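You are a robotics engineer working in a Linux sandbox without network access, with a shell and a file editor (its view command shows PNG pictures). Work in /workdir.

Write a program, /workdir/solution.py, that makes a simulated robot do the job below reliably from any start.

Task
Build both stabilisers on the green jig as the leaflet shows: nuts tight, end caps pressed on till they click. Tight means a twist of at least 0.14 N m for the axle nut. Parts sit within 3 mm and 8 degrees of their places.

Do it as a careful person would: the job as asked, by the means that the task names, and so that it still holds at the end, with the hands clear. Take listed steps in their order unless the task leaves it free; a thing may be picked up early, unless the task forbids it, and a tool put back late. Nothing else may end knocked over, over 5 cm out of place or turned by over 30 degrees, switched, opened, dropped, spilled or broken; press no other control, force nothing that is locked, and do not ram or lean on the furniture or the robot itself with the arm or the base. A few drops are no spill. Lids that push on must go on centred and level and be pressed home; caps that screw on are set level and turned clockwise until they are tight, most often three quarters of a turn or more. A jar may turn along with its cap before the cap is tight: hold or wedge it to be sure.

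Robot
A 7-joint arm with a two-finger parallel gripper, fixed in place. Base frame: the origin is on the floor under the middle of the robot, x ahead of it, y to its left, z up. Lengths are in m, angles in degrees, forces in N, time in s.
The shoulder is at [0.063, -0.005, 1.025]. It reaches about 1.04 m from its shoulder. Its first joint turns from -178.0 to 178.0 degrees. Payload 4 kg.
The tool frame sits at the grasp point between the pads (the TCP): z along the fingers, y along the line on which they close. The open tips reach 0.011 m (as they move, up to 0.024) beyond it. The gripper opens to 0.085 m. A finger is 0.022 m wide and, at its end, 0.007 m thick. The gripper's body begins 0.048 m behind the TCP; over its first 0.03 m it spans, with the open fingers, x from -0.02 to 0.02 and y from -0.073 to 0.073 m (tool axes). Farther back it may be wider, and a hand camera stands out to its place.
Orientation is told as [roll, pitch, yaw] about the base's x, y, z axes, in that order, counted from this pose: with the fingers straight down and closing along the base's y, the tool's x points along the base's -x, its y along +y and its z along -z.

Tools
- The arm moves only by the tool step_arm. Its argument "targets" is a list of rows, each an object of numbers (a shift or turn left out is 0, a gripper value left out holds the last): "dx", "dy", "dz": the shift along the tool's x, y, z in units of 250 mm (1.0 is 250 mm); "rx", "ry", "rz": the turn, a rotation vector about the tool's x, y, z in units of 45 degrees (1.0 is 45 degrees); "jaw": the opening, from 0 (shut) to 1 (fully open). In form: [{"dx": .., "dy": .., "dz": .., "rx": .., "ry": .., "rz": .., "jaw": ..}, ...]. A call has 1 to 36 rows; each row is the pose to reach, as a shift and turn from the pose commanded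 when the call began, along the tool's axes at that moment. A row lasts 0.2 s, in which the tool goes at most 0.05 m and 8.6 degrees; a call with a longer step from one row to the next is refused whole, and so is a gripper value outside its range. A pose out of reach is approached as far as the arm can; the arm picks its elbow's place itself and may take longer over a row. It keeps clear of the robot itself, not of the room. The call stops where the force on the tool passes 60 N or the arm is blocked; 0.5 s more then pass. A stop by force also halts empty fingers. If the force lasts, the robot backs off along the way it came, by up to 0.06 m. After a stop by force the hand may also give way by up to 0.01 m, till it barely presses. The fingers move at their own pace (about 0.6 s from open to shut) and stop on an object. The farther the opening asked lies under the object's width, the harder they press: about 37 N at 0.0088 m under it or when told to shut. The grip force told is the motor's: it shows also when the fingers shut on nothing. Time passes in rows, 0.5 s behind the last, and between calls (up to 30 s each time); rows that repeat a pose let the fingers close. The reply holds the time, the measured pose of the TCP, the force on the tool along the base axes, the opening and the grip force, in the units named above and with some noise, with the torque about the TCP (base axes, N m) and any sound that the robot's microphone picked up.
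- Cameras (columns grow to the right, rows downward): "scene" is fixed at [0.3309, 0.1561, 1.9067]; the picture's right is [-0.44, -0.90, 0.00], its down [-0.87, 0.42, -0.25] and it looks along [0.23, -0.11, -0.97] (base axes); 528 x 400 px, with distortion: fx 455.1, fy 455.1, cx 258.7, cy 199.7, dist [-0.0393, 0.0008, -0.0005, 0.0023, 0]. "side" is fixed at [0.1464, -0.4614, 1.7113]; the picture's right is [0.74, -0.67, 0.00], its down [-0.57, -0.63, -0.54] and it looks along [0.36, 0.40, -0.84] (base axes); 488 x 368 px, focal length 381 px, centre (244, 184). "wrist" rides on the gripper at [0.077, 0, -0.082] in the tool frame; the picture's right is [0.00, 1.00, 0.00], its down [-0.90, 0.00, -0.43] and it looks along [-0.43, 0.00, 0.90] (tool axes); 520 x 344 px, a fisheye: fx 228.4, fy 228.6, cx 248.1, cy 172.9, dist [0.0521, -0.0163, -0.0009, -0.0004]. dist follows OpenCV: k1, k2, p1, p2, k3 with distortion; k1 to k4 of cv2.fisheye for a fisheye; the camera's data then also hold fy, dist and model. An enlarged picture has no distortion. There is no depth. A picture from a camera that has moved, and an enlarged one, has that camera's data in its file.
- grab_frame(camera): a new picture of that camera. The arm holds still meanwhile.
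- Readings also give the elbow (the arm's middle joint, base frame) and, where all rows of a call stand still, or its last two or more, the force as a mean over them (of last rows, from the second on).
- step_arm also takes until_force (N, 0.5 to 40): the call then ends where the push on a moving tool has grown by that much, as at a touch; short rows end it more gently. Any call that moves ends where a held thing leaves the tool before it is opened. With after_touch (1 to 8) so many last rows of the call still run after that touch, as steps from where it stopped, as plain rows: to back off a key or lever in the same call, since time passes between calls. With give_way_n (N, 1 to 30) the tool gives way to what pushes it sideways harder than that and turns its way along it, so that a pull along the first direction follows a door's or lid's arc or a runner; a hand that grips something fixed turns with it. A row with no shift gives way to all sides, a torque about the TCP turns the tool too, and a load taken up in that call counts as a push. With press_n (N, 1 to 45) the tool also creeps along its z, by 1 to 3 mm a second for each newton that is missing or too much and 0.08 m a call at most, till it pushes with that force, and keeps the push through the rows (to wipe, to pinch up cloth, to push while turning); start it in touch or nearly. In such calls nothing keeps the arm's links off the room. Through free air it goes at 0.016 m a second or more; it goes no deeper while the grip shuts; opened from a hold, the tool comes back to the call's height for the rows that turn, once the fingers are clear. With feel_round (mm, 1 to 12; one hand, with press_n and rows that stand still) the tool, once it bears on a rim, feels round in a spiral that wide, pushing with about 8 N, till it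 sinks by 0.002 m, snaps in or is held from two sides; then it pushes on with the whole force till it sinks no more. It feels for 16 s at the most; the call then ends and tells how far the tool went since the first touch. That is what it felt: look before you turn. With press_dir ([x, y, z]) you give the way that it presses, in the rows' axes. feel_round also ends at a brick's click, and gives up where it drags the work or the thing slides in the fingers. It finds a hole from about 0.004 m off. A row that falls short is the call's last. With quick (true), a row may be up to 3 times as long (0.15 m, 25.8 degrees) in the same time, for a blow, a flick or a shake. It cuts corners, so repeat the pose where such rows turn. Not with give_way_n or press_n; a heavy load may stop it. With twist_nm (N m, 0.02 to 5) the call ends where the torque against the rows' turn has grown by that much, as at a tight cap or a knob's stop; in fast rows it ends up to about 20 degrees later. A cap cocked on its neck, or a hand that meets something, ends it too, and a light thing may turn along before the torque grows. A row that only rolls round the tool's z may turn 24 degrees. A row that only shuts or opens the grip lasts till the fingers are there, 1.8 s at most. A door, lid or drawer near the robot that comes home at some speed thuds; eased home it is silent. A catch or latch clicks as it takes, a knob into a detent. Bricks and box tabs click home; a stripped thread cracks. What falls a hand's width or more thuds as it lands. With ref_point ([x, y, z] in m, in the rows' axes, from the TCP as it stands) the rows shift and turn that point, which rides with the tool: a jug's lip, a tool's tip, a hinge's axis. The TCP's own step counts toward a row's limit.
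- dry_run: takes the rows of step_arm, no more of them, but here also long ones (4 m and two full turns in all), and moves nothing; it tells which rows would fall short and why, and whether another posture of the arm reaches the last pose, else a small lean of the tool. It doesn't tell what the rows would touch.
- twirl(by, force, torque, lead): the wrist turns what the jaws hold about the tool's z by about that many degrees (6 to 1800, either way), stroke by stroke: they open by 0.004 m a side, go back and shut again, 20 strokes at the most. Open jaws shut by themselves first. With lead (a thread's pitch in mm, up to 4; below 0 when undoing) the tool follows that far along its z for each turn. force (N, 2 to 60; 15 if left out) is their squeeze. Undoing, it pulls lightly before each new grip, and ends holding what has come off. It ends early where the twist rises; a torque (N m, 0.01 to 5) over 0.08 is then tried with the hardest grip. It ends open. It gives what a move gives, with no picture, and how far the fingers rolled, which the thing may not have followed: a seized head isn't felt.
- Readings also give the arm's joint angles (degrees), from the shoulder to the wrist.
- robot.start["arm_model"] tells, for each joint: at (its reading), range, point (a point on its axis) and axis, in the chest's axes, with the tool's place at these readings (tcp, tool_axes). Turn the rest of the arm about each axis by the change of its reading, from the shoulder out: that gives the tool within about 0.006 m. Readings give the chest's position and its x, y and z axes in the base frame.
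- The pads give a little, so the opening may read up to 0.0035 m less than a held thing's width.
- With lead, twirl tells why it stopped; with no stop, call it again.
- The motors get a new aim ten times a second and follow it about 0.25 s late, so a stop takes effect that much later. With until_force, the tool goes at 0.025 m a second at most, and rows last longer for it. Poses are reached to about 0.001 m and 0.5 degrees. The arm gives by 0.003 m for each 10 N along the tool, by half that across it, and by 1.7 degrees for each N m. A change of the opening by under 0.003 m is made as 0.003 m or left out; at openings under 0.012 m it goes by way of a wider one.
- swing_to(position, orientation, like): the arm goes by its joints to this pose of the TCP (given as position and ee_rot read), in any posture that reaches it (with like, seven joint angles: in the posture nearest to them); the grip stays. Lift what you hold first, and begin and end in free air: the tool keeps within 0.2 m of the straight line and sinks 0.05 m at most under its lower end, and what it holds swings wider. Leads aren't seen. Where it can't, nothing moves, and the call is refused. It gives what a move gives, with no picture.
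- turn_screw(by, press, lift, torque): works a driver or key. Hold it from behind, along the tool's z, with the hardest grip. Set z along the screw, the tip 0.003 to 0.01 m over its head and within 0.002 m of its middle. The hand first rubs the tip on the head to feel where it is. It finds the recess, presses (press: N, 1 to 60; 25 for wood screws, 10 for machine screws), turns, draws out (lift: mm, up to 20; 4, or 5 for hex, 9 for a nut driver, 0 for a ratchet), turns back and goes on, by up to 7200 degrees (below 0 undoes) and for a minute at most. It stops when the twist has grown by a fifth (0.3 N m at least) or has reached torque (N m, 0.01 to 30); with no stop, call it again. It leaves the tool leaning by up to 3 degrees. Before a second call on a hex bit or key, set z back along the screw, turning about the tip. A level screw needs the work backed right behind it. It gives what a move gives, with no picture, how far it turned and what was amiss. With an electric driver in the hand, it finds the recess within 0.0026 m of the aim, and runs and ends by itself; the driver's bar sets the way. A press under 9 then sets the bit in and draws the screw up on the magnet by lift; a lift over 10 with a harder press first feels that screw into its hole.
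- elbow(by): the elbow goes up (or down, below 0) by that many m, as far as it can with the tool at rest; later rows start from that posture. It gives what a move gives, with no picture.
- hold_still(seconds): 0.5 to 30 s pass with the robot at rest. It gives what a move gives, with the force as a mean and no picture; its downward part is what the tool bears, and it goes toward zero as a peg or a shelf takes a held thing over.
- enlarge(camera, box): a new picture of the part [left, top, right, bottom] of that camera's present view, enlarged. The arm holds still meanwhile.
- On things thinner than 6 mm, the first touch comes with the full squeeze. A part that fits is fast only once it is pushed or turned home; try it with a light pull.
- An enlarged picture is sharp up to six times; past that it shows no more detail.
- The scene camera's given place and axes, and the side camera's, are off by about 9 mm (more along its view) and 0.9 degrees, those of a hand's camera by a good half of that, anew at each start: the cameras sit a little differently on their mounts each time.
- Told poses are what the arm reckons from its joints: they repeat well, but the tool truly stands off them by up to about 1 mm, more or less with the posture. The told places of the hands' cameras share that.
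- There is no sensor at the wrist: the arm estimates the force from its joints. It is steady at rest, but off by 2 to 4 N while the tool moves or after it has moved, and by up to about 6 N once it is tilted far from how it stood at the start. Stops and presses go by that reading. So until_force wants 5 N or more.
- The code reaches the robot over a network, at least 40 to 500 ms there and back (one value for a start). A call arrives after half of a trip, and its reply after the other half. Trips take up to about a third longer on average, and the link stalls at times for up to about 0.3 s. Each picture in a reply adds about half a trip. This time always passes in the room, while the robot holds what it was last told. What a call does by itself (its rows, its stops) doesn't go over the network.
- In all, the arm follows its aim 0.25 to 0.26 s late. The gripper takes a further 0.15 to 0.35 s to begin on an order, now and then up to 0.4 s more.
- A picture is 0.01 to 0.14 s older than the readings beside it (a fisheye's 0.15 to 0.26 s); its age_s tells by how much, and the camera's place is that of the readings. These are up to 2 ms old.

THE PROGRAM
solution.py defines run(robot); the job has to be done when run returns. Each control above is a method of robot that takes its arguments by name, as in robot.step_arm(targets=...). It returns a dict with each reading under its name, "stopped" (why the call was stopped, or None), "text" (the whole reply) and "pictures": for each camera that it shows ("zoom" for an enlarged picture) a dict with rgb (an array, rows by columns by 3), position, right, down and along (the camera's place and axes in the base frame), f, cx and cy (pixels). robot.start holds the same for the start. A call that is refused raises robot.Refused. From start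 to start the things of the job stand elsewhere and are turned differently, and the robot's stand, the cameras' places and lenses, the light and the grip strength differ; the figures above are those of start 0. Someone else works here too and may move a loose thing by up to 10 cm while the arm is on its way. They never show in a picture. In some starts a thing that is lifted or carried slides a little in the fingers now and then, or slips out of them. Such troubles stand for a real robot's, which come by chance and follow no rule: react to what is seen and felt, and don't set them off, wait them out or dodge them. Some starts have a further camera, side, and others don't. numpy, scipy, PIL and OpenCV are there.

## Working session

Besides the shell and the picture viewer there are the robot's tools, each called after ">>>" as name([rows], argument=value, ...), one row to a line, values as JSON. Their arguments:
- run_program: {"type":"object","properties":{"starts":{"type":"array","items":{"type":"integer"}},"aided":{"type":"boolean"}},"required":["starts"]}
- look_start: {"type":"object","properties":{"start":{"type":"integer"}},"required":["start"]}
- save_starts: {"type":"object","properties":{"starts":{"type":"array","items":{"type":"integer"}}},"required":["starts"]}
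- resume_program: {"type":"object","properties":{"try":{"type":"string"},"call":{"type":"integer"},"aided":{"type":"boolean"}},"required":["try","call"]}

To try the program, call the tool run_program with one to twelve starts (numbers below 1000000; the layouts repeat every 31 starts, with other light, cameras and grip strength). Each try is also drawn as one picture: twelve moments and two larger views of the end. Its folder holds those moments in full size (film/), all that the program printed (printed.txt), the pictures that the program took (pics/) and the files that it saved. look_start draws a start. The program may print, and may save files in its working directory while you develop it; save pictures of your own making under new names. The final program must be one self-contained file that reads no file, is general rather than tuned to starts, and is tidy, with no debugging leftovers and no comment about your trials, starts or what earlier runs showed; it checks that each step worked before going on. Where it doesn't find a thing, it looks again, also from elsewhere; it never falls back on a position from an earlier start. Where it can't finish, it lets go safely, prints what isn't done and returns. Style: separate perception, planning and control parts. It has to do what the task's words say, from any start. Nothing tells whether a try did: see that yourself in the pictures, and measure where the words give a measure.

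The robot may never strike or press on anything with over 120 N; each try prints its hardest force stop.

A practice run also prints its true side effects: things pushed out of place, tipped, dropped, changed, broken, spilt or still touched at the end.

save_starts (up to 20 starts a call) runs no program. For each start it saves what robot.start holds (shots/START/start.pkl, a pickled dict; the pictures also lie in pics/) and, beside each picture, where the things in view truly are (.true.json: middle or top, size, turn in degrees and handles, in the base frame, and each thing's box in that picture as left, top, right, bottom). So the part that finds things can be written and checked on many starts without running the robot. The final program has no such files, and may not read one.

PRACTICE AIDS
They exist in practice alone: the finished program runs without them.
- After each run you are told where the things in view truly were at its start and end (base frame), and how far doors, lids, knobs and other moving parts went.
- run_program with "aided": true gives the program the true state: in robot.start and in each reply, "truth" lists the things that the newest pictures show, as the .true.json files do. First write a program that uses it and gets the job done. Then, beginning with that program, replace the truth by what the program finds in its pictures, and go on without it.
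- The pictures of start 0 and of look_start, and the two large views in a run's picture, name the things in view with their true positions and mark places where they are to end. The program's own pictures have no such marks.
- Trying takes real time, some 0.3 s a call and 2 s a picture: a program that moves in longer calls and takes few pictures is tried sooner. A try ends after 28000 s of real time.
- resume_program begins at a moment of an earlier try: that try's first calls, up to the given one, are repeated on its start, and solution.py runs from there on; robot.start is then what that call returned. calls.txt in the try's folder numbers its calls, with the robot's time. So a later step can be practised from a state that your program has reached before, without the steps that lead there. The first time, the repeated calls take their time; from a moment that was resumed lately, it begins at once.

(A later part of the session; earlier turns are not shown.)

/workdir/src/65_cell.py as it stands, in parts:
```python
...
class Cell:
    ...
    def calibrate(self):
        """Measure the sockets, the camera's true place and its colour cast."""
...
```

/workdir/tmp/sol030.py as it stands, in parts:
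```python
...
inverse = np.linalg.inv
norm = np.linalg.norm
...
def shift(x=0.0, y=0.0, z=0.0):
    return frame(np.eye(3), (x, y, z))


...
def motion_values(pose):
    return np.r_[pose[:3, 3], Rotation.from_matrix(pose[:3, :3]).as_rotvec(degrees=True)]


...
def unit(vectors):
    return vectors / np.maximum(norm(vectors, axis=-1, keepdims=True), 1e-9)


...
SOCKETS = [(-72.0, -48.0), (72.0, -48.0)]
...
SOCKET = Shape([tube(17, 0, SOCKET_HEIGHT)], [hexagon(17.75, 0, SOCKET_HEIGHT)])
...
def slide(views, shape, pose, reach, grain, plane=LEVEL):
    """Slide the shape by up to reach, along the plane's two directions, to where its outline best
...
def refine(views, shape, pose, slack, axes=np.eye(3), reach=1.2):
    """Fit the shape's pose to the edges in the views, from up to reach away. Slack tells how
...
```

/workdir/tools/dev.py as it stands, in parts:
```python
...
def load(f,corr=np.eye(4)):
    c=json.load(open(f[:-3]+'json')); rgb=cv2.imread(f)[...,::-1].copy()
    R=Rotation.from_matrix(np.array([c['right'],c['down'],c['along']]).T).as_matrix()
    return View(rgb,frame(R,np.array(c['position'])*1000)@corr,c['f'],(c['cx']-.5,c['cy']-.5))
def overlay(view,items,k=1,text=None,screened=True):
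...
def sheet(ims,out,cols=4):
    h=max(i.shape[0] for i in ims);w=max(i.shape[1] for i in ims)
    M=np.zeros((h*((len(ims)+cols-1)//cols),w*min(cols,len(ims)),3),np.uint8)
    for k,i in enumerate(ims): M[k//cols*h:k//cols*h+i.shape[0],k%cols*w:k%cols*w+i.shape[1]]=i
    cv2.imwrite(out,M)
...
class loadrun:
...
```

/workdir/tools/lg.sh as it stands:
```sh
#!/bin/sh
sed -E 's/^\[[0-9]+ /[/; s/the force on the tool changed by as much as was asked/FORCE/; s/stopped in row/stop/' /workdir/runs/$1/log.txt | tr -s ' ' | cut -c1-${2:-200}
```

```bash
cd /workdir; tools/lg.sh 030_start31013 260 | sed -E 's/(found [0-9]+ views [0-9]+).*(bolt [^ ]+).*/\1 .. \2/' | head -50; echo ------; tools/lg.sh 030_start196 200 | sed -n '/FIT cap left/,$p' | grep -v "FIT cap right" | head -64
```

```text
[t9 c2 v-1] unwind [ 22.3 27.1 -15.9 76.2 7.1 77.5 141.6] [32.5 14. 0.5 94.1 -0.5 46.9 0.5]
[t13 c5 v0] jig (array([458.7, 484.7, 763.3]), np.float64(-45.2))
[t20 c8 v1] jig (array([459.7, 483.3, 762.1]), np.float64(-45.4))
[t54 c28 v9] cal 8 [-6. -3.7 5.7 0.2 0.4 -0.5] 0.30
[t89 c56 v23] found 14 views 18 wheel 0.81/t10@-519,-139 bracket 0.78@-207,-116 bracket 0.76@200,-110 wheel 0.65/t10@441,-215 washer 0.95@-300,-68 washer 0.94@296,-69 washer 0.94@-302,-118 washer 0.93@296,-119 nut 0.83@540,-97 spacer 0.78@251,-225 spacer 0.75@
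[t89 c56 v23] FIT bolt left
[t130 c62 v25] head -0.00
[t130 c62 v25] head -1.00
[t130 c62 v25] head -1.00
[t130 c62 v25] head 0.00
[t130 c62 v25] head -0.00
[t130 c62 v25] head -1.00
[t130 c62 v25] head 0.00
[t130 c62 v25] head -26.00
[t130 c62 v25] pinpoint bolt 0.38/t97@-346,-250 z -16.11 [ 5.3 1.5 -7.8]
[t130 c62 v25] found 2 views 1 .. bolt 0.50/t98@-349,-258
[t130 c62 v25] head -16.00
[t130 c62 v25] head -0.00
[t130 c62 v25] head 1.00
[t130 c62 v25] head 1.00
[t130 c62 v25] head 0.00
[t130 c62 v25] head 0.00
[t130 c62 v25] head -27.00
[t130 c62 v25] head -1.00
[t130 c62 v25] pinpoint bolt 0.30/t102@-346,-248 z -15.55 [ 9.2 5.2 -8.3]
[t130 c62 v25] push bolt 0.38/t97@-346,-250 None
[t130 c62 v25] MISHAP the fingers have no room round the bolt
[t130 c62 v25] FIT bolt left
[t149 c66 v27] found 2 views 4 .. bolt 0.47/t99@-350,-256
[t166 c72 v29] head -1.00
[t166 c72 v29] head -1.00
[t166 c72 v29] head 0.00
[t166 c72 v29] head -4.00
[t166 c72 v29] head -18.00
[t166 c72 v29] head -1.00
[t166 c72 v29] head -1.00
[t166 c72 v29] head -7.00
[t166 c72 v29] pinpoint bolt 0.25/t100@-347,-254 z -12.93 [ 3.2 -1. -6.5]
[t166 c72 v29] found 2 views 1 .. bolt 0.51/t98@-349,-258
[t166 c72 v29] head 27.00
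[t166 c72 v29] head -2.00
[t166 c72 v29] head -14.00
[t166 c72 v29] head -0.00
[t166 c72 v29] head -1.00
[t166 c72 v29] head -2.00
[t166 c72 v29] head -1.00
[t166 c72 v29] head -1.00
[t166 c72 v29] pinpoint bolt 0.25/t102@-347,-251 z -12.92 [ 6.7 4. -5.7]
[t166 c72 v29] MISHAP the bolt is no longer where it was seen
[t166 c72 v29] FIT bolt left
------
[t1205 c526 v95] FIT cap left
[t1215 c532 v97] pinpoint cap 0.81/t180@-273,-236 z -4.43 [-0.3 0.3 -0.2]
[t1228 c538 v97] picked lean -154.96 [-3. -0. 12.4] op 17.50 10.20 [ 64.6 53.3 -11. 77.1 -8.5 68.6 -38.3]
[t1237 c541 v98] held cap 0.76 [-1. 0.2 0.3 -0.2 -0.2 0.1]
[t1243 c542 v98] said: out of reach, approached as far as the arm can: row 1 [ 1.2 0.1 -2.1] op 17.50
[t1243 c542 v98] elbow [ 43.3 83.1 -60.2 66.3 -2. 50.3 98.4] [ 60.4 68.9 -13.7 67.5 -56.2 65. 128.6]
[t1247 c544 v98] let go at [-471.9 -176.1 7.2] tilt 93.15 [ 0.5 -0.2 -1.7]
[t1250 c546 v98] set down cap 1.00/t90@-480,-180
[t1260 c552 v100] pinpoint cap 0.73/t104@-480,-181 z 0.23 [-0.9 -0.6 -0.9]
[t1272 c558 v100] picked lean -80.12 [-1.4 0. 22.8] op 18.10 8.30 [115.2 66.1 30.7 47.8 -2.5 73.1 60.2]
[t1276 c559 v100] said: heard: thud | stop 8: the held thing left the tool; the commanded pose is now the measured one [ 1.2 -2.3 -0.6] op 13.20
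[t1276 c559 v100] MISHAP the cap slipped out of the fingers
[t1276 c559 v100] FIT cap left
[t1280 c563 v102] found 2 views 1 cap 0.69/t81@-498,-135
[t1292 c569 v104] pinpoint cap 0.82/t104@-496,-132 z 1.06 [ 3.1 0.1 11.8]
[t1308 c575 v104] picked lean -70.23 [-1.7 0. 23.8] op 18.10 10.40 [ 106.9 54.2 37.7 89.3 -88.2 37.9 -108.9]
[t1319 c579 v105] held cap 0.89 [-0.7 0.3 0.7 -0. 0.3 -0.1]
[t1330 c581 v105] let go at [-181.1 79.2 -10.5] tilt 8.18 [ 1.4 -2.4 0. ]
[t1333 c583 v105] set down cap 1.00@-179,80
[t1338 c584 v105] said: out of reach, approached as far as the arm can: row 1 [ 3. -2.9 0.3] op 32.40
[t1338 c584 v105] elbow [105. 91.4 84.2 47.5 -25.8 65.8 -82.8] [ 89.3 75.3 15.7 46.2 49.8 71.7 -114.6]
[t1346 c590 v107] pinpoint cap 0.04@-161,80 z 17.69 [ 13. -12.6 39.7]
[t1346 c590 v107] found 2 views 1 cap 0.67/t77@-229,44
[t1346 c590 v107] pinpoint cap 0.61/t78@-229,45 z -13.16 [0.6 0.5 1.8]
[t1360 c596 v109] pinpoint cap 0.77/t104@-229,44 z -11.72 [-1.2 -0.4 -2.6]
[t1372 c602 v111] pinpoint cap 0.84/t104@-229,44 z -11.46 [ 0.2 -0.1 0.2]
[t1382 c607 v111] picked lean 94.83 [10.2 -0. 19.2] op 17.50 8.00 [ 50.3 67.9 -36.5 46.2 30.1 66.1 32. ]
[t1388 c610 v112] held cap 0.77 [-0.7 0.5 -0.4 0. 0.4 0.2]
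[t1394 c612 v112] let go at [-176.6 7.8 -14. ] tilt 91.28 [-0.2 -0.8 -1.1]
[t1397 c614 v112] set down cap 1.00/t90@-179,0
[t1407 c620 v114] pinpoint cap 0.80/t103@-180,1 z -11.83 [ 0.3 1.3 -0.8]
[t1423 c626 v114] picked lean 99.90 [10.5 -0. 18.1] op 18.10 8.10 [ 57.5 59.4 -14.3 57.3 16.5 63.1 -53.8]
[t1431 c629 v115] held cap 0.81 [-1.1 0.1 -0.6 -0.3 1.6 -1.3]
[t1437 c631 v115] let go at [-148.5 -138.7 -13.4] tilt 91.58 [ 0.7 -0.9 -0.9]
[t1440 c633 v115] set down cap 1.00/t90@-139,-140
[t1449 c639 v117] pinpoint cap 0.82/t89@-141,-140 z -13.68 [-0.9 0.8 -0.5]
[t1461 c644 v117] picked lean -64.90 [-1.3 0. 25.4] op 18.10 10.20 [ 36.1 40. -21.5 114.2 -27.8 11.5 -81.6]
[t1469 c647 v118] held cap 0.88 [-1.5 0.4 0.3 -0.2 -0.1 -0.4]
[t1474 c648 v118] said: out of reach, approached as far as the arm can: row 1 [ 1.3 -2.9 -1.9] op 18.10
[t1474 c648 v118] elbow [-42.5 90.3 -72.7 55.8 16.2 75. 98.6] [-23.8 72.5 -7.8 56.6 -47.5 85.6 132.1]
[t1476 c649 v118] said: stop 12: the held thing left the tool; the commanded pose is now the measured one [ 0.5 -1. -1.2] op 13.50
[t1476 c649 v118] MISHAP the cap slipped out of the fingers
[t1476 c649 v118] FIT cap left
[t1479 c650 v118] said: heard: thud, thud, thud, thud [-0.1 -0.8 -1.8] op 85.30
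[t1500 c677 v132] found 14 views 1 cap 0.78@111,-231
[t1531 c681 v134] found 2 views 1 cap 0.79@111,-231
[t1557 c709 v148] found 14 views 1 cap 0.78@111,-231
[t1614 c744 v169] found 21 views 2 cap 0.79@111,-231 cap 0.60@0,360
[t1624 c750 v171] pinpoint cap 0.89@111,-231 z -22.00 [-0.3 0. 0.2]
[t1635 c755 v171] picked lean 0.10 [ 0.5 -0. 26.3] op 17.50 9.90 [ 54.9 37.7 35. 114.5 -34.3 38.4 31.6]
[t1640 c758 v172] held cap 0.83 [-0.8 0.3 0.2 0.1 0.3 -0. ]
[t1640 c758 v172] tip 0.48 [-0.2 -0.2]
[t1645 c762 v172] enter True [-0.4 0.5 -4.4] [ 1.6 -1.4 -1.5]
[t1646 c763 v172] let go at [-72.2 -48.1 81. ] tilt 0.05 [ 1.2 -1.1 -0.6]
[t1650 c768 v173] onbolt cap 0.80 [-0.2 0. -0.3 1.8 -1.3 -0. ]
[t1659 c772 v173] said: heard: snap [-4.4 -7.1 27. ] op 0.00
[t1663 c776 v174] onbolt cap 0.76 [ 0.4 0.1 -0.5 0.5 -0.2 0. ]
[t1670 c782 v176] pinpoint cap 0.06/t167@-10,363 z -25.39 [ -6.5 9.6 -21. ]
[t1670 c782 v176] found 2 views 1 cap 0.36/t25@25,315
[t1670 c782 v176] pinpoint cap 0.29/t55@31,315 z -9.70 [ 3.4 -4.5 5.3]
[t1670 c782 v176] MISHAP the cap is no longer where it was seen
[t1681 c786 v178] found 2 views 0 
[t1710 c814 v192] found 14 views 0 
[t1764 c849 v213] found 21 views 0 
```

```bash
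cd /workdir; cat tools/dev.py; cat tools/ev.py; cat tools/show.py
```

```text
import glob,json,os,pickle,sys
for f in sorted(glob.glob('/workdir/src/*.py')):
    exec(compile(open(f).read(),f,'exec'))
np.set_printoptions(precision=2,suppress=True,linewidth=170)
def load(f,corr=np.eye(4)):
    c=json.load(open(f[:-3]+'json')); rgb=cv2.imread(f)[...,::-1].copy()
    R=Rotation.from_matrix(np.array([c['right'],c['down'],c['along']]).T).as_matrix()
    return View(rgb,frame(R,np.array(c['position'])*1000)@corr,c['f'],(c['cx']-.5,c['cy']-.5))
def overlay(view,items,k=1,text=None,screened=True):
    im=cv2.resize(np.clip(view.rgb[...,::-1],0,255).astype(np.uint8),None,fx=k,fy=k,interpolation=cv2.INTER_CUBIC)
    for shape,pose in items:
        o=Outline(view,shape,pose,screened)
        if len(o.points)==0: continue
        px,_=o.drawn(pose); _,_,off,cl=o.measure(pose,3)
        for p,a,c in zip(px,off,cl):
            q=np.round((p+.5)*k-.5).astype(int)
            cv2.circle(im,(int(q[0]),int(q[1])),1 if k>=3.5 else 0,(0,255,0) if abs(a)<1.8 and c>.4 else (255,0,255),-1)
    if text: cv2.putText(im,text,(3,14),0,.45,(0,255,255),1)
    return im
def sheet(ims,out,cols=4):
    h=max(i.shape[0] for i in ims);w=max(i.shape[1] for i in ims)
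    M=np.zeros((h*((len(ims)+cols-1)//cols),w*min(cols,len(ims)),3),np.uint8)
    for k,i in enumerate(ims): M[k//cols*h:k//cols*h+i.shape[0],k%cols*w:k%cols*w+i.shape[1]]=i
    cv2.imwrite(out,M)
def stream(f):
    out=[]
    with open(f,'rb') as h:
        while True:
            try: x=pickle.load(h)
            except Exception: return out
            out+=x if isinstance(x,list) else [x]
KINDS={k.name:k for k,_ in STEPS}
class loadrun:
    def __init__(s,run):
        s.run=run; s.D=stream(f'/workdir/runs/{run}/views.pkl'); s.F=sorted(glob.glob(f'/workdir/runs/{run}/pics/*zoom.png'),key=lambda f:int(f.split('/')[-1].split('_')[0])); s.C={}; s.F=s.F[max(len(s.F)-len(s.D),0):]
    def __len__(s): return min(len(s.D),len(s.F))
    def __iter__(s): return (s[i] for i in range(len(s)))
    def __getitem__(s,i):
        if i not in s.C:
            d,f=s.D[i],s.F[i]; o=int(round(d.get('opening',85)))
            v=View(cv2.imread(f)[...,::-1]*np.float32(d.get('gains',1)),d['pose'],d['focal'],d['centre'],d['tool'],[(finger_shape(o,o),d['tool'])]); v.d=d; v.tag=d['tag']; v.file=f; v.n=i; s.C[i]=v
        return s.C[i]
    def events(s): return stream(f'/workdir/runs/{s.run}/events.pkl')
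    def scene(s,i): return mkscene(s.D[i]['scene'])
def mkscene(d):
    sc=Scene(); sc.jig=d['jig']; sc.boards=[(board_shape(k),p) for k,p in d['boards']]; sc.spots=d['spots']; sc.clutter=d.get('clutter',np.zeros((0,3)))
    sc.loose=[Part(KINDS[n],p) for n,p in d['loose']]; sc.fitted=[Part(KINDS[n],p) for n,p in d['fitted']]; sc.stations=[Station(*x) for x in d['stations']]
    return sc
def reach_of(start): return Reach(pickle.load(open(f'/workdir/shots/{start}/start.pkl','rb')))
def truth_pose(t):
    return shift(*(1000*np.array(t['centre'])))@turn('z',t['yaw'])
def calib006(run):
    V=loadrun(run); T=pickle.load(open(f'/workdir/runs/{run}/truth.pkl','rb'))
    j=[t for t in T if 'jig' in t['name']][0]
    J=shift(1000*j['centre'][0],1000*j['centre'][1],762)@turn('z',j['yaw'])
    D=[]
    for i,v in enumerate([v for v in V if v.tag=='cal']):
        m,P=slide(v,SOCKET,J@shift(*SOCKETS[i%2],7.5),15,.7); q,P=refine([v],SOCKET,P,[5,5,5,1,1,5])
        o=Outline(v,SOCKET,P); px,n,off,cl=o.measure(P,3); k=(cl>.5)&(abs(off)<1.5)
        D.append((v,v.pose.copy(),o.points[k],px[k],n[k],i%2))
    def res(x):
        out=[]
        for v,p0,pts,px,n,i in D:
            v.pose=p0@small_motion(x[:6]); P=J@shift(*x[6:9])@turn('z',x[9])@shift(x[10]*(2*i-1),-48,7.5)
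            out.append(((v.project(placed(P,pts))-px)*n).sum(1)*v.pixel_size(P[:3,3])); v.pose=p0
        return np.concatenate(out)
    o=least_squares(res,np.r_[np.zeros(10),72])
    print(run,o.x,np.sqrt(np.mean(o.fun**2)))
    for v in V: v.pose=v.pose@small_motion(o.x[:6])
    return V,T,J@shift(*o.x[6:9])@turn('z',o.x[9])
from scipy.spatial import cKDTree
def fitdims(make,x0,cases,slack=[3,3,3,2,2,5],iters=4,reach=6):
    x=np.array(x0,float); poses=[c[1] for c in cases]
    for it in range(iters):
        S=make(*x); obs=[]
        for i,(vs,_) in enumerate(cases):
            q,poses[i]=refine(vs,S,poses[i],slack)
            for v in vs:
                o=Outline(v,S,poses[i]); px,n,off,cl=o.measure(poses[i],reach if it<iters-2 else 3); obs.append((v,i,px[cl>.5]))
        def res(y):
            S=make(*y[:len(x)]); out=[]
            for v,i,px in obs:
                P=shift(*y[len(x)+3*i:len(x)+3*i+3])@poses[i]
                d,n=Outline(v,S,P,False).drawn(P); k=cKDTree(d).query(px)[1]
                out.append(np.abs(((px-d[k])*n[k]).sum(1)))
            return np.r_[np.concatenate(out),(y[:len(x)]-x0)*.3]
        y0=np.r_[x,np.zeros(3*len(cases))]
        def jac(y):
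            r=res(y); return np.array([np.clip((res(y+.01*e)-r)/.01,-20,20) for e in np.eye(len(y))]).T
        o=least_squares(res,y0,jac,loss='soft_l1',f_scale=.7,max_nfev=5); x=o.x[:len(x)]
        poses=[shift(*o.x[len(x)+3*i:len(x)+3*i+3])@p for i,p in enumerate(poses)]
    return x,poses
def run006(s):
    C=pickle.load(open('/workdir/tmp/cal006.pkl','rb'))[s]; V=loadrun(f'006_start{s}')
    for v,d in zip(V,C[0]): v.pose=d['pose']
    return V,pickle.load(open(f'/workdir/runs/006_start{s}/truth.pkl','rb')),C[1]
S11=(31,32,33,36,37,38,41,44,45,46,49)
def run011(s):
    r=f'011_start{s}'; L=lambda n:pickle.load(open(f'/workdir/runs/{r}/{n}.pkl','rb'))
    return [v for v in loadrun(r) if v.tag=='survey'],L('truth'),L('jig')
def balanced(V,J):
    ring=np.array([(x+14*np.cos(a),y+14*np.sin(a),7.5) for x,y in SOCKETS for a in np.arange(0,6.2,.2)]); c=[]
    for v in V:
        px=v.project(placed(J,ring)); px=px[v.shows(px)]
        if len(px) and v.tag.startswith('survey'): c.append(v.colours(px[None])[0])
    g=115/np.median(np.vstack(c),0); out=[]
    for v in V:
        w=View((v.rgb*g).astype(np.float32),v.pose,v.focal,v.centre); w.tool,w.d,w.tag,w.file=v.tool,v.d,v.tag,v.file
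        o=int(round(v.d.get('opening',85))); w.screens=[(finger_shape(o,o),w.tool)]; out.append(w)
    return out
def run011(s):
    r=f'011_start{s}'; L=lambda n:pickle.load(open(f'/workdir/runs/{r}/{n}.pkl','rb'))
    return [v for v in balanced(loadrun(r),L('jig')) if v.tag=='survey'],L('truth'),L('jig')
def mosaic(V,J,items=(),z=-10,k=1.4,labels=()):
    xs,ys=np.meshgrid(np.arange(-640,640,1/k),np.arange(140,-300,-1/k)); P=placed(J,np.dstack([xs,ys,np.full(xs.shape,z)]))
    M=np.zeros(xs.shape+(3,),np.uint8); best=np.full(xs.shape,1e9)
    for v in V:
        px=v.project(P).astype(np.float32); d=np.abs(px-260).max(-1); im=cv2.remap(overlay(v,items),px[...,0],px[...,1],cv2.INTER_LINEAR)
        m=(d<best)&(d<259); M[m]=im[m]; best[m]=d[m]
    for t,p in labels:
        q=placed(inverse(J),p); cv2.putText(M,t,(int((q[0]+640)*k)-20,int((140-q[1])*k)-18),0,.42,(0,255,255),1)
    return M
import time,collections
ALL=collections.Counter([k for k,_ in STEPS]*2)
def scene011(s):
    V,T,J=run011(s); sc=Scene(); sc.jig=J; sc.boards=list(zip([board_shape(-1),board_shape(1)],pickle.load(open('/workdir/tmp/boards.pkl','rb'))[s])); sc.sockets=[J@shift(x,y) for x,y in SOCKETS]
    return V,T,sc
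def shrunk(v,k):
    if k>=1: return v
    w=View(cv2.resize(v.rgb.astype(np.float32),None,fx=k,fy=k,interpolation=cv2.INTER_AREA),v.pose,v.focal*k,(v.centre+.5)*k-.5,v.tool,v.screens); w.n=v.n; w.d=v.d; return w
exec(open('/workdir/tools/dev.py').read())
import re
# ev.py 'what kind' scale cols run[:a:b]...   fitted overlays
pat,k,cols=sys.argv[1],float(sys.argv[2]),int(sys.argv[3]); ims=[]
SH={'tip':BOLT_TIP,'socket':SOCKET,**{n:x.shape for n,x in KINDS.items()}}
for r in sys.argv[4:]:
    r,*ab=r.split(':'); ab=[int(x) for x in ab] or [0,9999]; V=loadrun(r)
    for e in V.events():
        if re.search(pat,e['what']+' '+e['kind']) and ab[0]<=e['views'][-1]<=ab[-1]:
            for i in e['views']:
                ims.append(overlay(V[i],[(SH[e['kind']],e['pose'])],k,f"{r[-3:]} {i} {e['what']} {e['score']:.2f} t{tilt_of(e['pose']):.0f}"))
sheet(ims,'/workdir/tmp/a.png',cols)
exec(open('/workdir/tools/dev.py').read())
import re
# show.py pattern scale cols run[:a:b]...   raw views
pat,k,cols=sys.argv[1],float(sys.argv[2]),int(sys.argv[3]); ims=[]
for r in sys.argv[4:]:
    r,*ab=r.split(':'); ab=[int(x) for x in ab] or [0,9999]; V=loadrun(r)
    for i in range(ab[0],min(ab[-1]+1,len(V))):
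        if re.search(pat,V.D[i]['tag']):
            v=V[i]; im=cv2.resize(overlay(v,[]),None,fx=k,fy=k,interpolation=cv2.INTER_AREA); cv2.putText(im,f'{r[-3:]} {i} {v.tag}',(3,14),0,.45,(0,255,255),1); ims.append(im)
sheet(ims,'/workdir/tmp/a.png',cols)
```

```bash
cd /workdir; python tools/ev.py 'pinpoint bolt' 1 4 030_start31013:24:29 029_start199:24:25 028_start168:24:25; grep -h "] cal" runs/0{29,30}_*/log.txt | cut -d']' -f2- | awk '{print $NF}' | tr '\n' ' '; grep -h "pinpoint bolt" runs/029_start199/log.txt runs/028_start168/log.txt runs/028_start137/log.txt runs/023_start106/log.txt| cut -c1-150 | head -14
```

```text
0.05 0.10 0.05 0.04 0.07 0.06 0.06 0.07 0.05 0.11 0.04 0.05 0.06 0.09 0.07 0.09 0.06 0.08 0.07 0.07 0.08 0.05 0.05 0.30 [503 t100 c62 v25]  pinpoint bolt 0.52/t97@-348,-259 z -9.21 [-0.8 -0.4 -0.5]
[509 t100 c62 v25]  pinpoint bolt 0.53/t97@-348,-259 z -9.35 [-0.3 -0.4  0.9]
[584 t141 c81 v29]  pinpoint bolt 0.66@-138,-138 z -21.16 [ 2.5 -0.4  0.8]
[651 t175 c107 v34]  pinpoint bolt 0.69@76,-135 z -20.94 [0.4 1.  1.7]
[664 t109 c65 v26]  pinpoint bolt 0.59/t98@-348,-257 z -9.56 [-0.3 -0.4 -1.2]
[688 t109 c65 v26]  pinpoint bolt 0.59/t98@-348,-258 z -8.94 [ 0.  -0.2 -0. ]
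[747 t161 c85 v30]  pinpoint bolt 0.70@-138,-138 z -20.29 [1.8 0.3 1.7]
[792 t199 c110 v35]  pinpoint bolt 0.72@76,-136 z -21.23 [-0.3 -0.2  0.7]
[623 t105 c65 v26]  pinpoint bolt 0.56/t98@-348,-258 z -9.77 [-0.6 -0.4 -1.3]
[639 t105 c65 v26]  pinpoint bolt 0.56/t97@-348,-258 z -9.87 [ 0.1 -0.   0.6]
[1233 t270 c144 v65]  pinpoint bolt 0.72@76,-135 z -21.00 [0.1 0.4 0.6]
[1320 t304 c169 v70]  pinpoint bolt 0.11/t43@179,228 z -37.87 [  0.    2.  -20.9]
[1406 t344 c179 v74]  pinpoint bolt 0.20/t88@145,246 z 51.98 [-13.   -8.   61.3]
[1637 t431 c217 v92]  pinpoint bolt 0.29/t25@285,-110 z -9.05 [ 1.3  4.6 -4.5]
```

View /workdir/tmp/a.png

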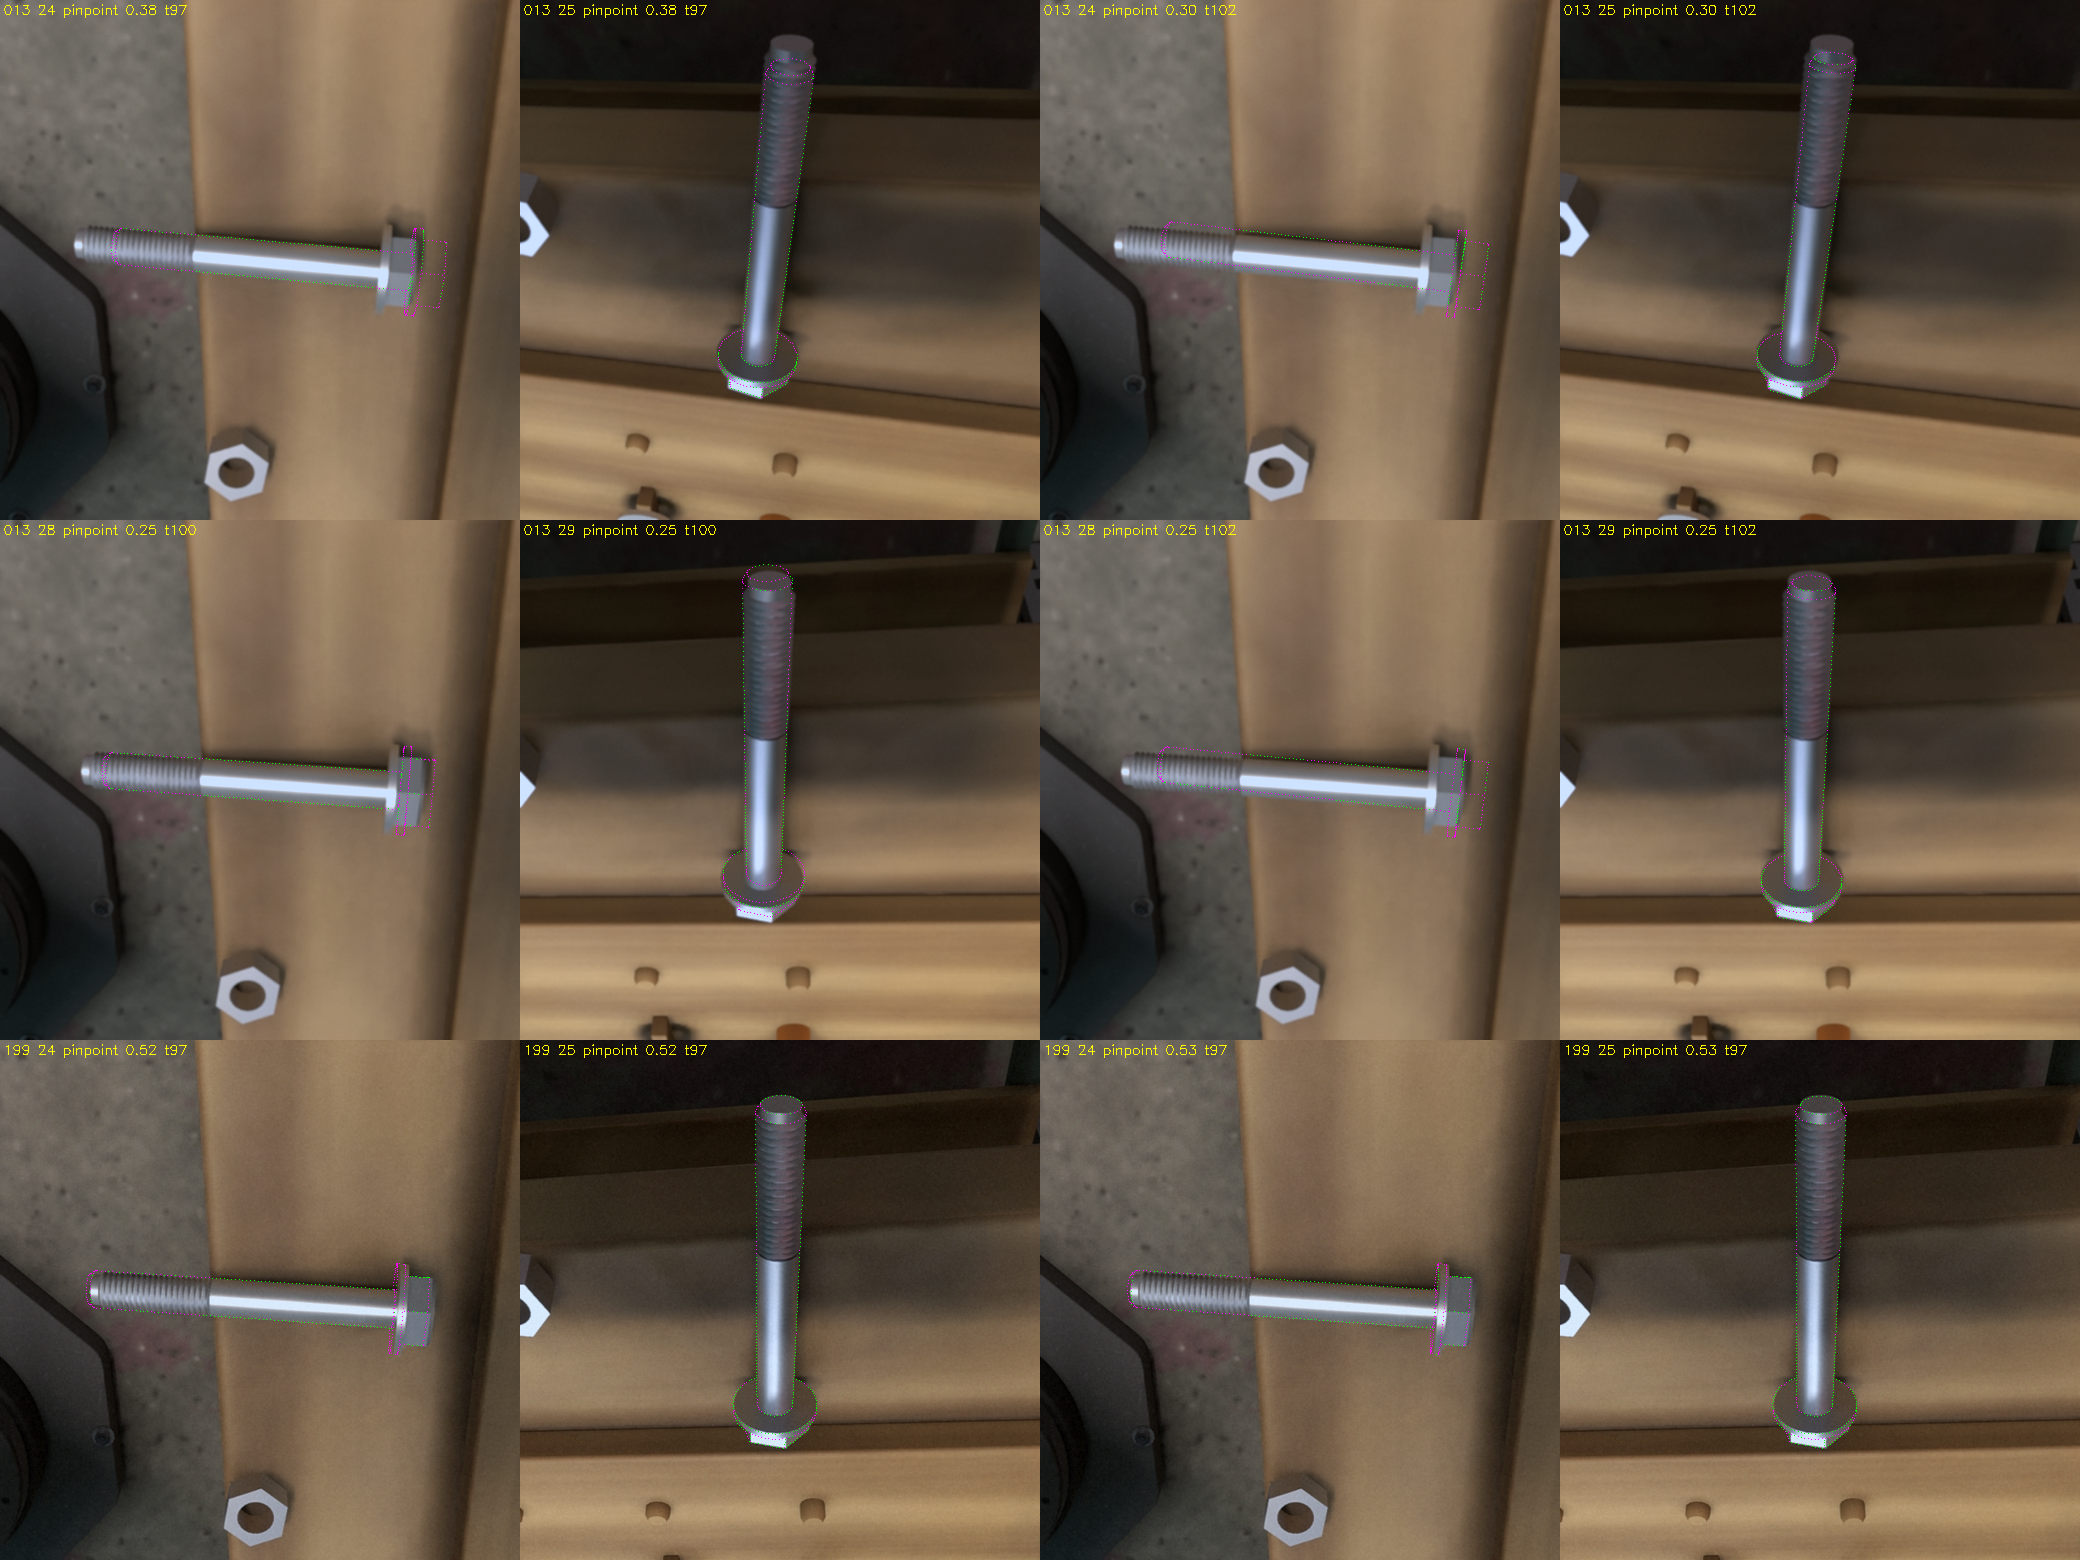

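```bash
cd /workdir; cat > tmp/cc.py <<'E'
exec(open('/workdir/tools/dev.py').read())
V=loadrun('030_start31013'); idx=[i for i,d in enumerate(V.D) if d['tag']=='sight_sockets']; S=[]; ims=[]
for i in idx:
    v=V[i]; J=V.D[i]['scene']['jig']; socks=[J@shift(x,y) for x,y in SOCKETS]; n=int(np.argmin([norm(s[:3,3]-V.D[i]['args'][0]) for s in socks]))
    p=slide([v],SOCKET,socks[n],24,1)[1]; q,p=refine([v],SOCKET,p,(9,9,9,1,1,5),reach=2); S.append((v,n,p)); 
    q2,p2=refine([v],SOCKET,p,(9,9,9,1,1,5),reach=2)
    print(i,n,round(q,2),motion_values(inverse(socks[n])@p),round(q2,2),motion_values(inverse(socks[n])@p2)[:3]); ims.append(overlay(v,[(SOCKET,p)],2,f'{i}')[300:740,300:740])
sheet(ims,'/workdir/tmp/a.png',4)
c,s,m=calibrate(S); print(motion_values(c),m,[x[:3,3] for x in s])
for k in range(len(S)):
    c,s,m=calibrate(S[:k]+S[k+1:]); print(k,motion_values(c),round(m,2),[x[:3,3] for x in s])
E
python tmp/cc.py
```

```text
2 0 0.87 [-1.76  4.91  3.78 -0.1   0.19  0.04] 0.87 [-1.77  4.91  3.79]
3 0 0.84 [ 3.33 -1.56  3.16  0.05  0.19 -0.06] 0.84 [ 3.32 -1.56  3.17]
4 1 0.76 [ 3.78 -1.62  1.7   0.45  0.15 -0.06] 0.76 [ 3.76 -1.61  1.72]
5 0 0.82 [-4.79 -4.94  2.47 -0.42  0.58  0.05] 0.84 [-4.89 -5.    2.26]
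6 1 0.77 [-4.85 -3.38  3.58  0.17  0.13 -0.12] 0.77 [-4.85 -3.38  3.58]
7 0 0.78 [ 1.04 -0.12  3.91  0.18  0.36  0.24] 0.78 [ 1.03 -0.12  3.9 ]
8 1 0.75 [1.06 0.25 3.52 0.37 0.36 0.07] 0.75 [1.05 0.3  3.63]
9 1 0.88 [ 1.67  6.19  2.62  0.17  0.33 -0.19] 0.88 [1.64 6.2  2.57]
[-6.04 -3.72  5.7   0.2   0.35 -0.45] 0.29988398780910286 [array([373.19, 503.67, 759.32]), array([475.06, 402.3 , 760.02])]
0 [-5.5  -4.13  8.7   0.35  0.08 -0.25] 0.18 [array([373.78, 504.27, 757.52]), array([474.55, 402.82, 756.68])]
1 [-5.58 -5.14  3.92 -0.28  0.29 -0.49] 0.18 [array([372.5 , 503.7 , 760.33]), array([475.3 , 402.13, 761.53])]
2 [-6.31 -3.99  4.55  0.08  0.42 -0.48] 0.3 [array([373.02, 503.74, 759.98]), array([474.97, 402.35, 759.69])]
3 [-6.49 -4.66  5.46 -0.15  0.48 -0.4 ] 0.24 [array([373.14, 503.08, 759.54]), array([475.05, 402.08, 760.65])]
4 [-5.55  0.95  8.28  1.48  0.44 -0.82] 0.21 [array([373.85, 502.76, 758.01]), array([475.89, 402.29, 757.69])]
5 [-6.32 -3.82  5.51  0.15  0.44 -0.47] 0.32 [array([373.07, 503.65, 759.79]), array([475.11, 402.23, 760.34])]
6 [-7.18 -1.59  4.35  0.67  0.72 -0.59] 0.24 [array([373.24, 503.25, 759.7 ]), array([475.29, 401.91, 762.14])]
7 [-7.26 -2.53  4.68  0.42  0.66 -0.65] 0.3 [array([373.05, 503.38, 760.06]), array([475.34, 402.47, 761.45])]
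```

View /workdir/tmp/a.png

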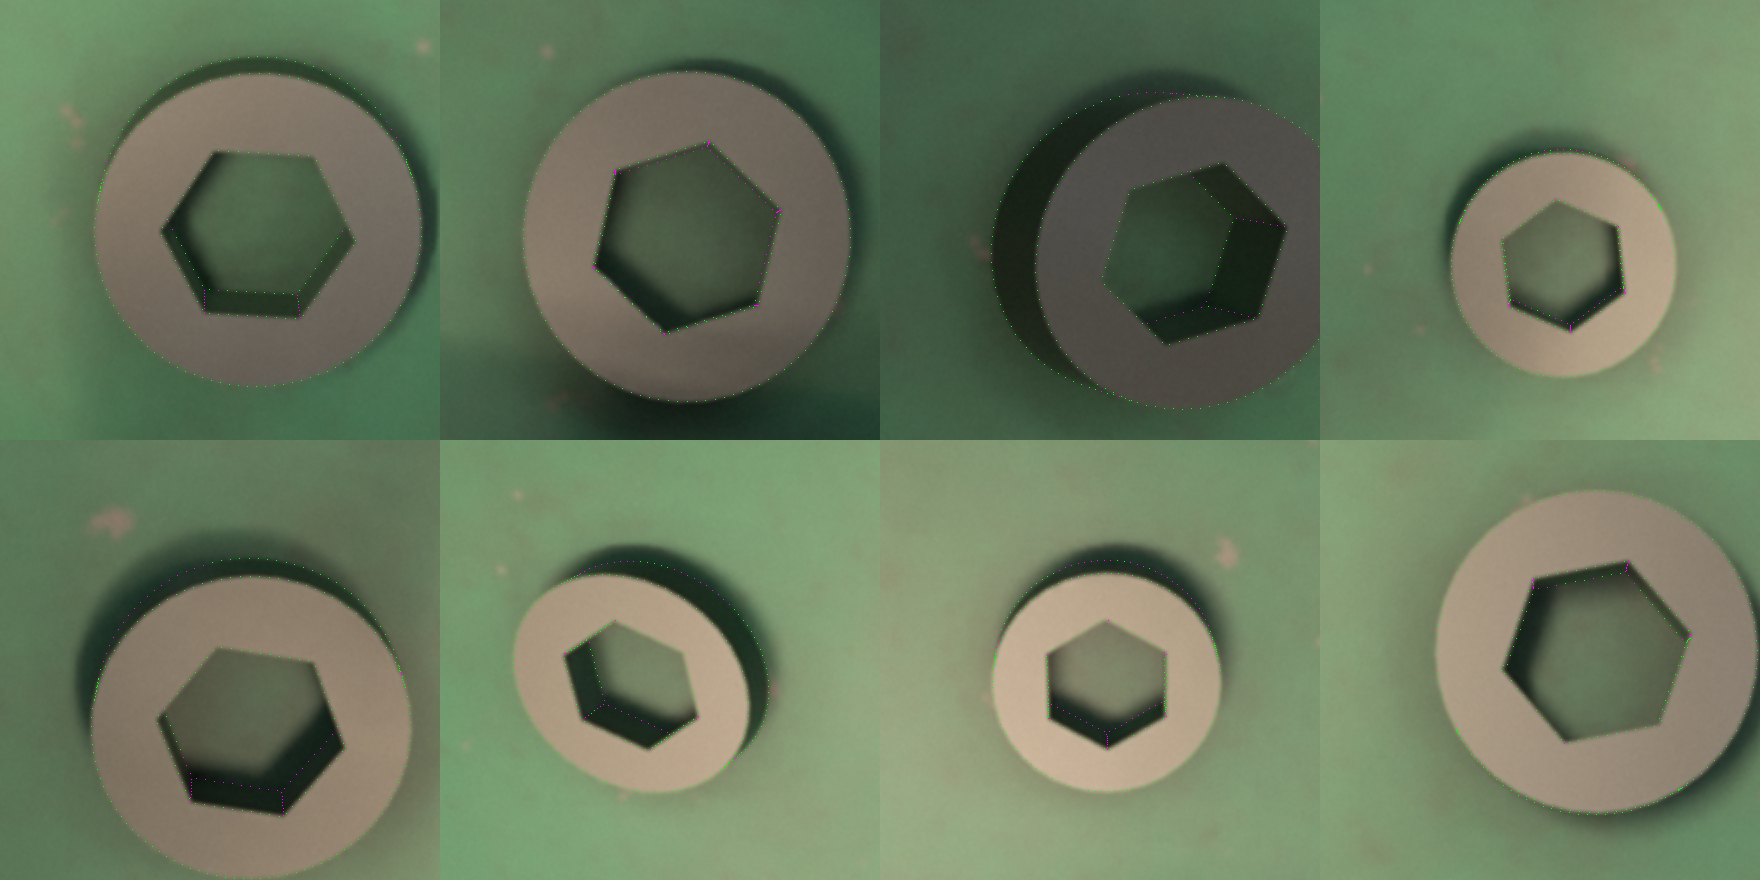

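```bash
cd /workdir; cat > tmp/cc2.py <<'E'
exec(open('/workdir/tools/dev.py').read())
for r in sys.argv[1:]:
    V=loadrun(r); idx=[i for i,d in enumerate(V.D) if d['tag']=='sight_sockets']; S=[]
    for i in idx:
        v=V[i]; J=V.D[i]['scene']['jig']; socks=[J@shift(x,y) for x,y in SOCKETS]; n=int(np.argmin([norm(s[:3,3]-V.D[i]['args'][0]) for s in socks]))
        p=slide([v],SOCKET,socks[n],24,1)[1]; q,p=refine([v],SOCKET,p,(9,9,9,1,1,5),reach=2); S.append((v,n,p))
    c,s,m=calibrate(S); print(r,motion_values(c),m,[x[:3,3] for x in s])
    for v,n,p in S:
        w=v.pose@c@inverse(v.pose)@p; j=json.load(open(v.file[:-3]+'json'))
        e=(w-s[n])[:3,3]; ray=unit(p[:3,3]-v.eye)
        print(v.n,n,e-(e@ray)*ray,'depth %.2f'%(e@ray),v.d['joints'].round(),j.get('age_s'),round(j['f']))
E
python tmp/cc2.py 030_start31013 029_start199; head -40 runs/030_start31013/calls.txt | cut -c1-160; cat runs/030_start31013/pics/$(ls runs/030_start31013/pics | grep zoom.json | head -1)
```

```text
030_start31013 [-6.04 -3.72  5.7   0.2   0.35 -0.45] 0.29988398780910286 [array([373.19, 503.67, 759.32]), array([475.06, 402.3 , 760.02])]
2 0 [-0.59 -0.63 -0.02] depth 0.36 [ 44.  49. -25.  68.  21.  67.  68.] 0.232 893
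3 0 [ 0.82 -0.21  0.02] depth 0.02 [ 56.  32.  -2. 106.   3.  22.  -3.] 0.241 896
4 1 [ 0.21 -0.1   0.16] depth 2.10 [ 56.  32.  -2. 106.   3.  22.  -3.] 0.244 885
5 0 [-0.26  0.25  0.05] depth 1.37 [ 78.  43.  26.  65.  -7.  74. -79.] 0.252 893
6 1 [-0.22 -0.02  0.06] depth 1.38 [ 57.  45.  23.  74. -18.  64. -69.] 0.254 893
7 0 [ 0.01  0.01 -0.01] depth 0.76 [46. 41.  5. 64. -3. 75.  2.] 0.232 897
8 1 [ 0.33  0.39 -0.16] depth 1.31 [46. 41.  5. 64. -3. 75.  2.] 0.241 897
9 1 [-0.05 -0.05 -0.  ] depth 0.89 [ 11.  51. -27.  75.  -5.  60.  98.] 0.25 893
029_start199 [-5.33  0.74 -5.87 -0.11 -0.03  0.45] 0.04861389234555535 [array([372.74, 502.09, 761.96]), array([474.29, 400.04, 762.03])]
2 0 [0.04 0.01 0.01] depth 0.03 [ 49.  48. -14.  69.  11.  64.  74.] 0.204 893
3 0 [-0.03 -0.11 -0.  ] depth 0.04 [ 62.  32.   6. 107.  -9.  22.   8.] 0.196 893
4 1 [0.02 0.   0.01] depth 0.39 [ 62.  32.   6. 107.  -9.  22.   8.] 0.216 885
5 0 [-0.06  0.02  0.01] depth 0.84 [ 83.  45.  39.  66. -18.  74. -72.] 0.208 892
6 1 [0.01 0.03 0.  ] depth 0.11 [ 63.  48.  34.  74. -27.  66. -63.] 0.201 893
7 0 [-0.01  0.03  0.01] depth 0.13 [ 51.  42.  16.  64. -11.  75.   7.] 0.193 898
8 1 [ 0.06 -0.04 -0.01] depth -0.31 [ 51.  42.  16.  64. -11.  75.   7.] 0.203 897
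9 1 [-0.1  -0.02  0.01] depth 0.33 [ 16.  50. -16.  75. -15.  60. 105.] 0.215 893
1 1.0 s step_arm
2 9.2 s swing_to
3 11.4 s step_arm
4 12.8 s hold_still
5 13.2 s enlarge
6 18.2 s step_arm
7 19.6 s hold_still
8 19.9 s enlarge
9 24.0 s step_arm
10 25.4 s hold_still
11 25.8 s enlarge
12 29.9 s step_arm
13 31.3 s hold_still
14 31.8 s enlarge
15 32.4 s enlarge
16 36.5 s step_arm
17 38.0 s hold_still
18 38.4 s enlarge
19 40.3 s step_arm
20 41.7 s hold_still
21 42.1 s enlarge
22 46.2 s step_arm
23 47.6 s hold_still
24 48.0 s enlarge
25 48.6 s enlarge
26 52.8 s step_arm
27 54.2 s hold_still
28 54.7 s enlarge
29 58.1 s step_arm
30 59.6 s hold_still
31 60.0 s enlarge
32 60.5 s enlarge
33 63.6 s step_arm
34 65.0 s hold_still
35 65.4 s enlarge
36 66.1 s enlarge
37 68.2 s step_arm
38 69.6 s hold_still
39 70.0 s enlarge
40 70.7 s enlarge
{"position": [0.6441, 0.0521, 1.2022], "right": [0.0874, -0.9962, 0.0017], "down": [-0.9889, -0.0869, -0.1203], "along": [0.1201, 0.0088, -0.9927], "f": 214.6, "cx": 260.1, "cy": 262.1, "age_s": 0.253}
```

```bash
cd /workdir; grep -h "] cal" runs/0{17,18,23,25,27,28,29,30}_*/log.txt | cut -d']' -f2- | awk '{print $NF}' | sort -n | uniq -c | tr '\n' ';'; echo; tools/lg.sh 030_start31013 200 | grep -v " head\|found" | sed -n '/picked/,/FIT bolt right/p' | head -20; grep "pinpoint" runs/030_start31013/log.txt | grep -v "@-3" | cut -c1-120 | head
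```

```text
      6 0.04;     19 0.05;     22 0.06;     20 0.07;      8 0.08;      6 0.09;      5 0.10;      3 0.11;      1 0.12;      1 0.13;      2 0.15;      1 0.17;      1 0.30;
[t430 c172 v76] picked lean -0.20 [-0.2 0. 57.8] op 9.60 20.20 [49.9 38.7 10.1 95.4 -8.3 46.4 10.8]
[t435 c175 v77] held bolt 0.48 [-2.6 -0. 0.7 0.1 1.4 -0. ]
[t435 c176 v78] socket 0.76 [-0.6 -0.1]
[t452 c181 v78] wiggle (0.5, 0.8) 3 dz -2.20 [-3.5 -0.4 -0.7]
[t452 c181 v78] enter True [ 0.2 -1.1 -4.1] [-3.5 -0.4 -0.7]
[t453 c182 v78] let go at [-71.7 -48.9 1.8] tilt 0.32 [-2.9 -0.5 -0.6]
[t459 c187 v79] tip 0.53 [-0.9 -0.5]
[t459 c187 v79] onbolt bolt 0.69 [ 0.3 1. 1.8 0.4 -0.1 0. ]
[t459 c187 v79] FIT bolt right
[1284 t418 c167 v76]  pinpoint bolt 0.59@75,-135 z -21.76 [-1.8 -1.1  0. ]
[1285 t418 c167 v76]  pinpoint bolt 0.57@75,-135 z -19.88 [ 0.3  0.3 -0. ]
[1364 t469 c193 v81]  pinpoint bolt 0.15/t46@191,223 z -26.70 [ -3.4 -12.6  -9.8]
[1377 t469 c193 v81]  pinpoint bolt 0.31/t90@147,254 z 34.20 [11.5  9.4 43.6]
[1434 t508 c203 v85]  pinpoint bolt 0.19/t90@183,232 z -27.43 [ -3.3   2.6 -21.1]
[1444 t508 c203 v85]  pinpoint bolt 0.23/t112@159,249 z 59.97 [17.8 -4.1 57. ]
[1947 t749 c296 v132]  pinpoint bolt 0.18/t38@192,227 z -26.81 [  1.  -10.3  -5.3]
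[1957 t749 c296 v132]  pinpoint bolt 0.33/t97@146,253 z 42.84 [10.2  9.1 47.2]
[2017 t788 c306 v136]  pinpoint bolt 0.15/t94@148,208 z -42.28 [  2.1  -5.7 -37.8]
[2227 t897 c344 v154]  pinpoint bolt 0.19/t92@182,257 z -51.42 [  7.7 -24.8 -40.1]
```

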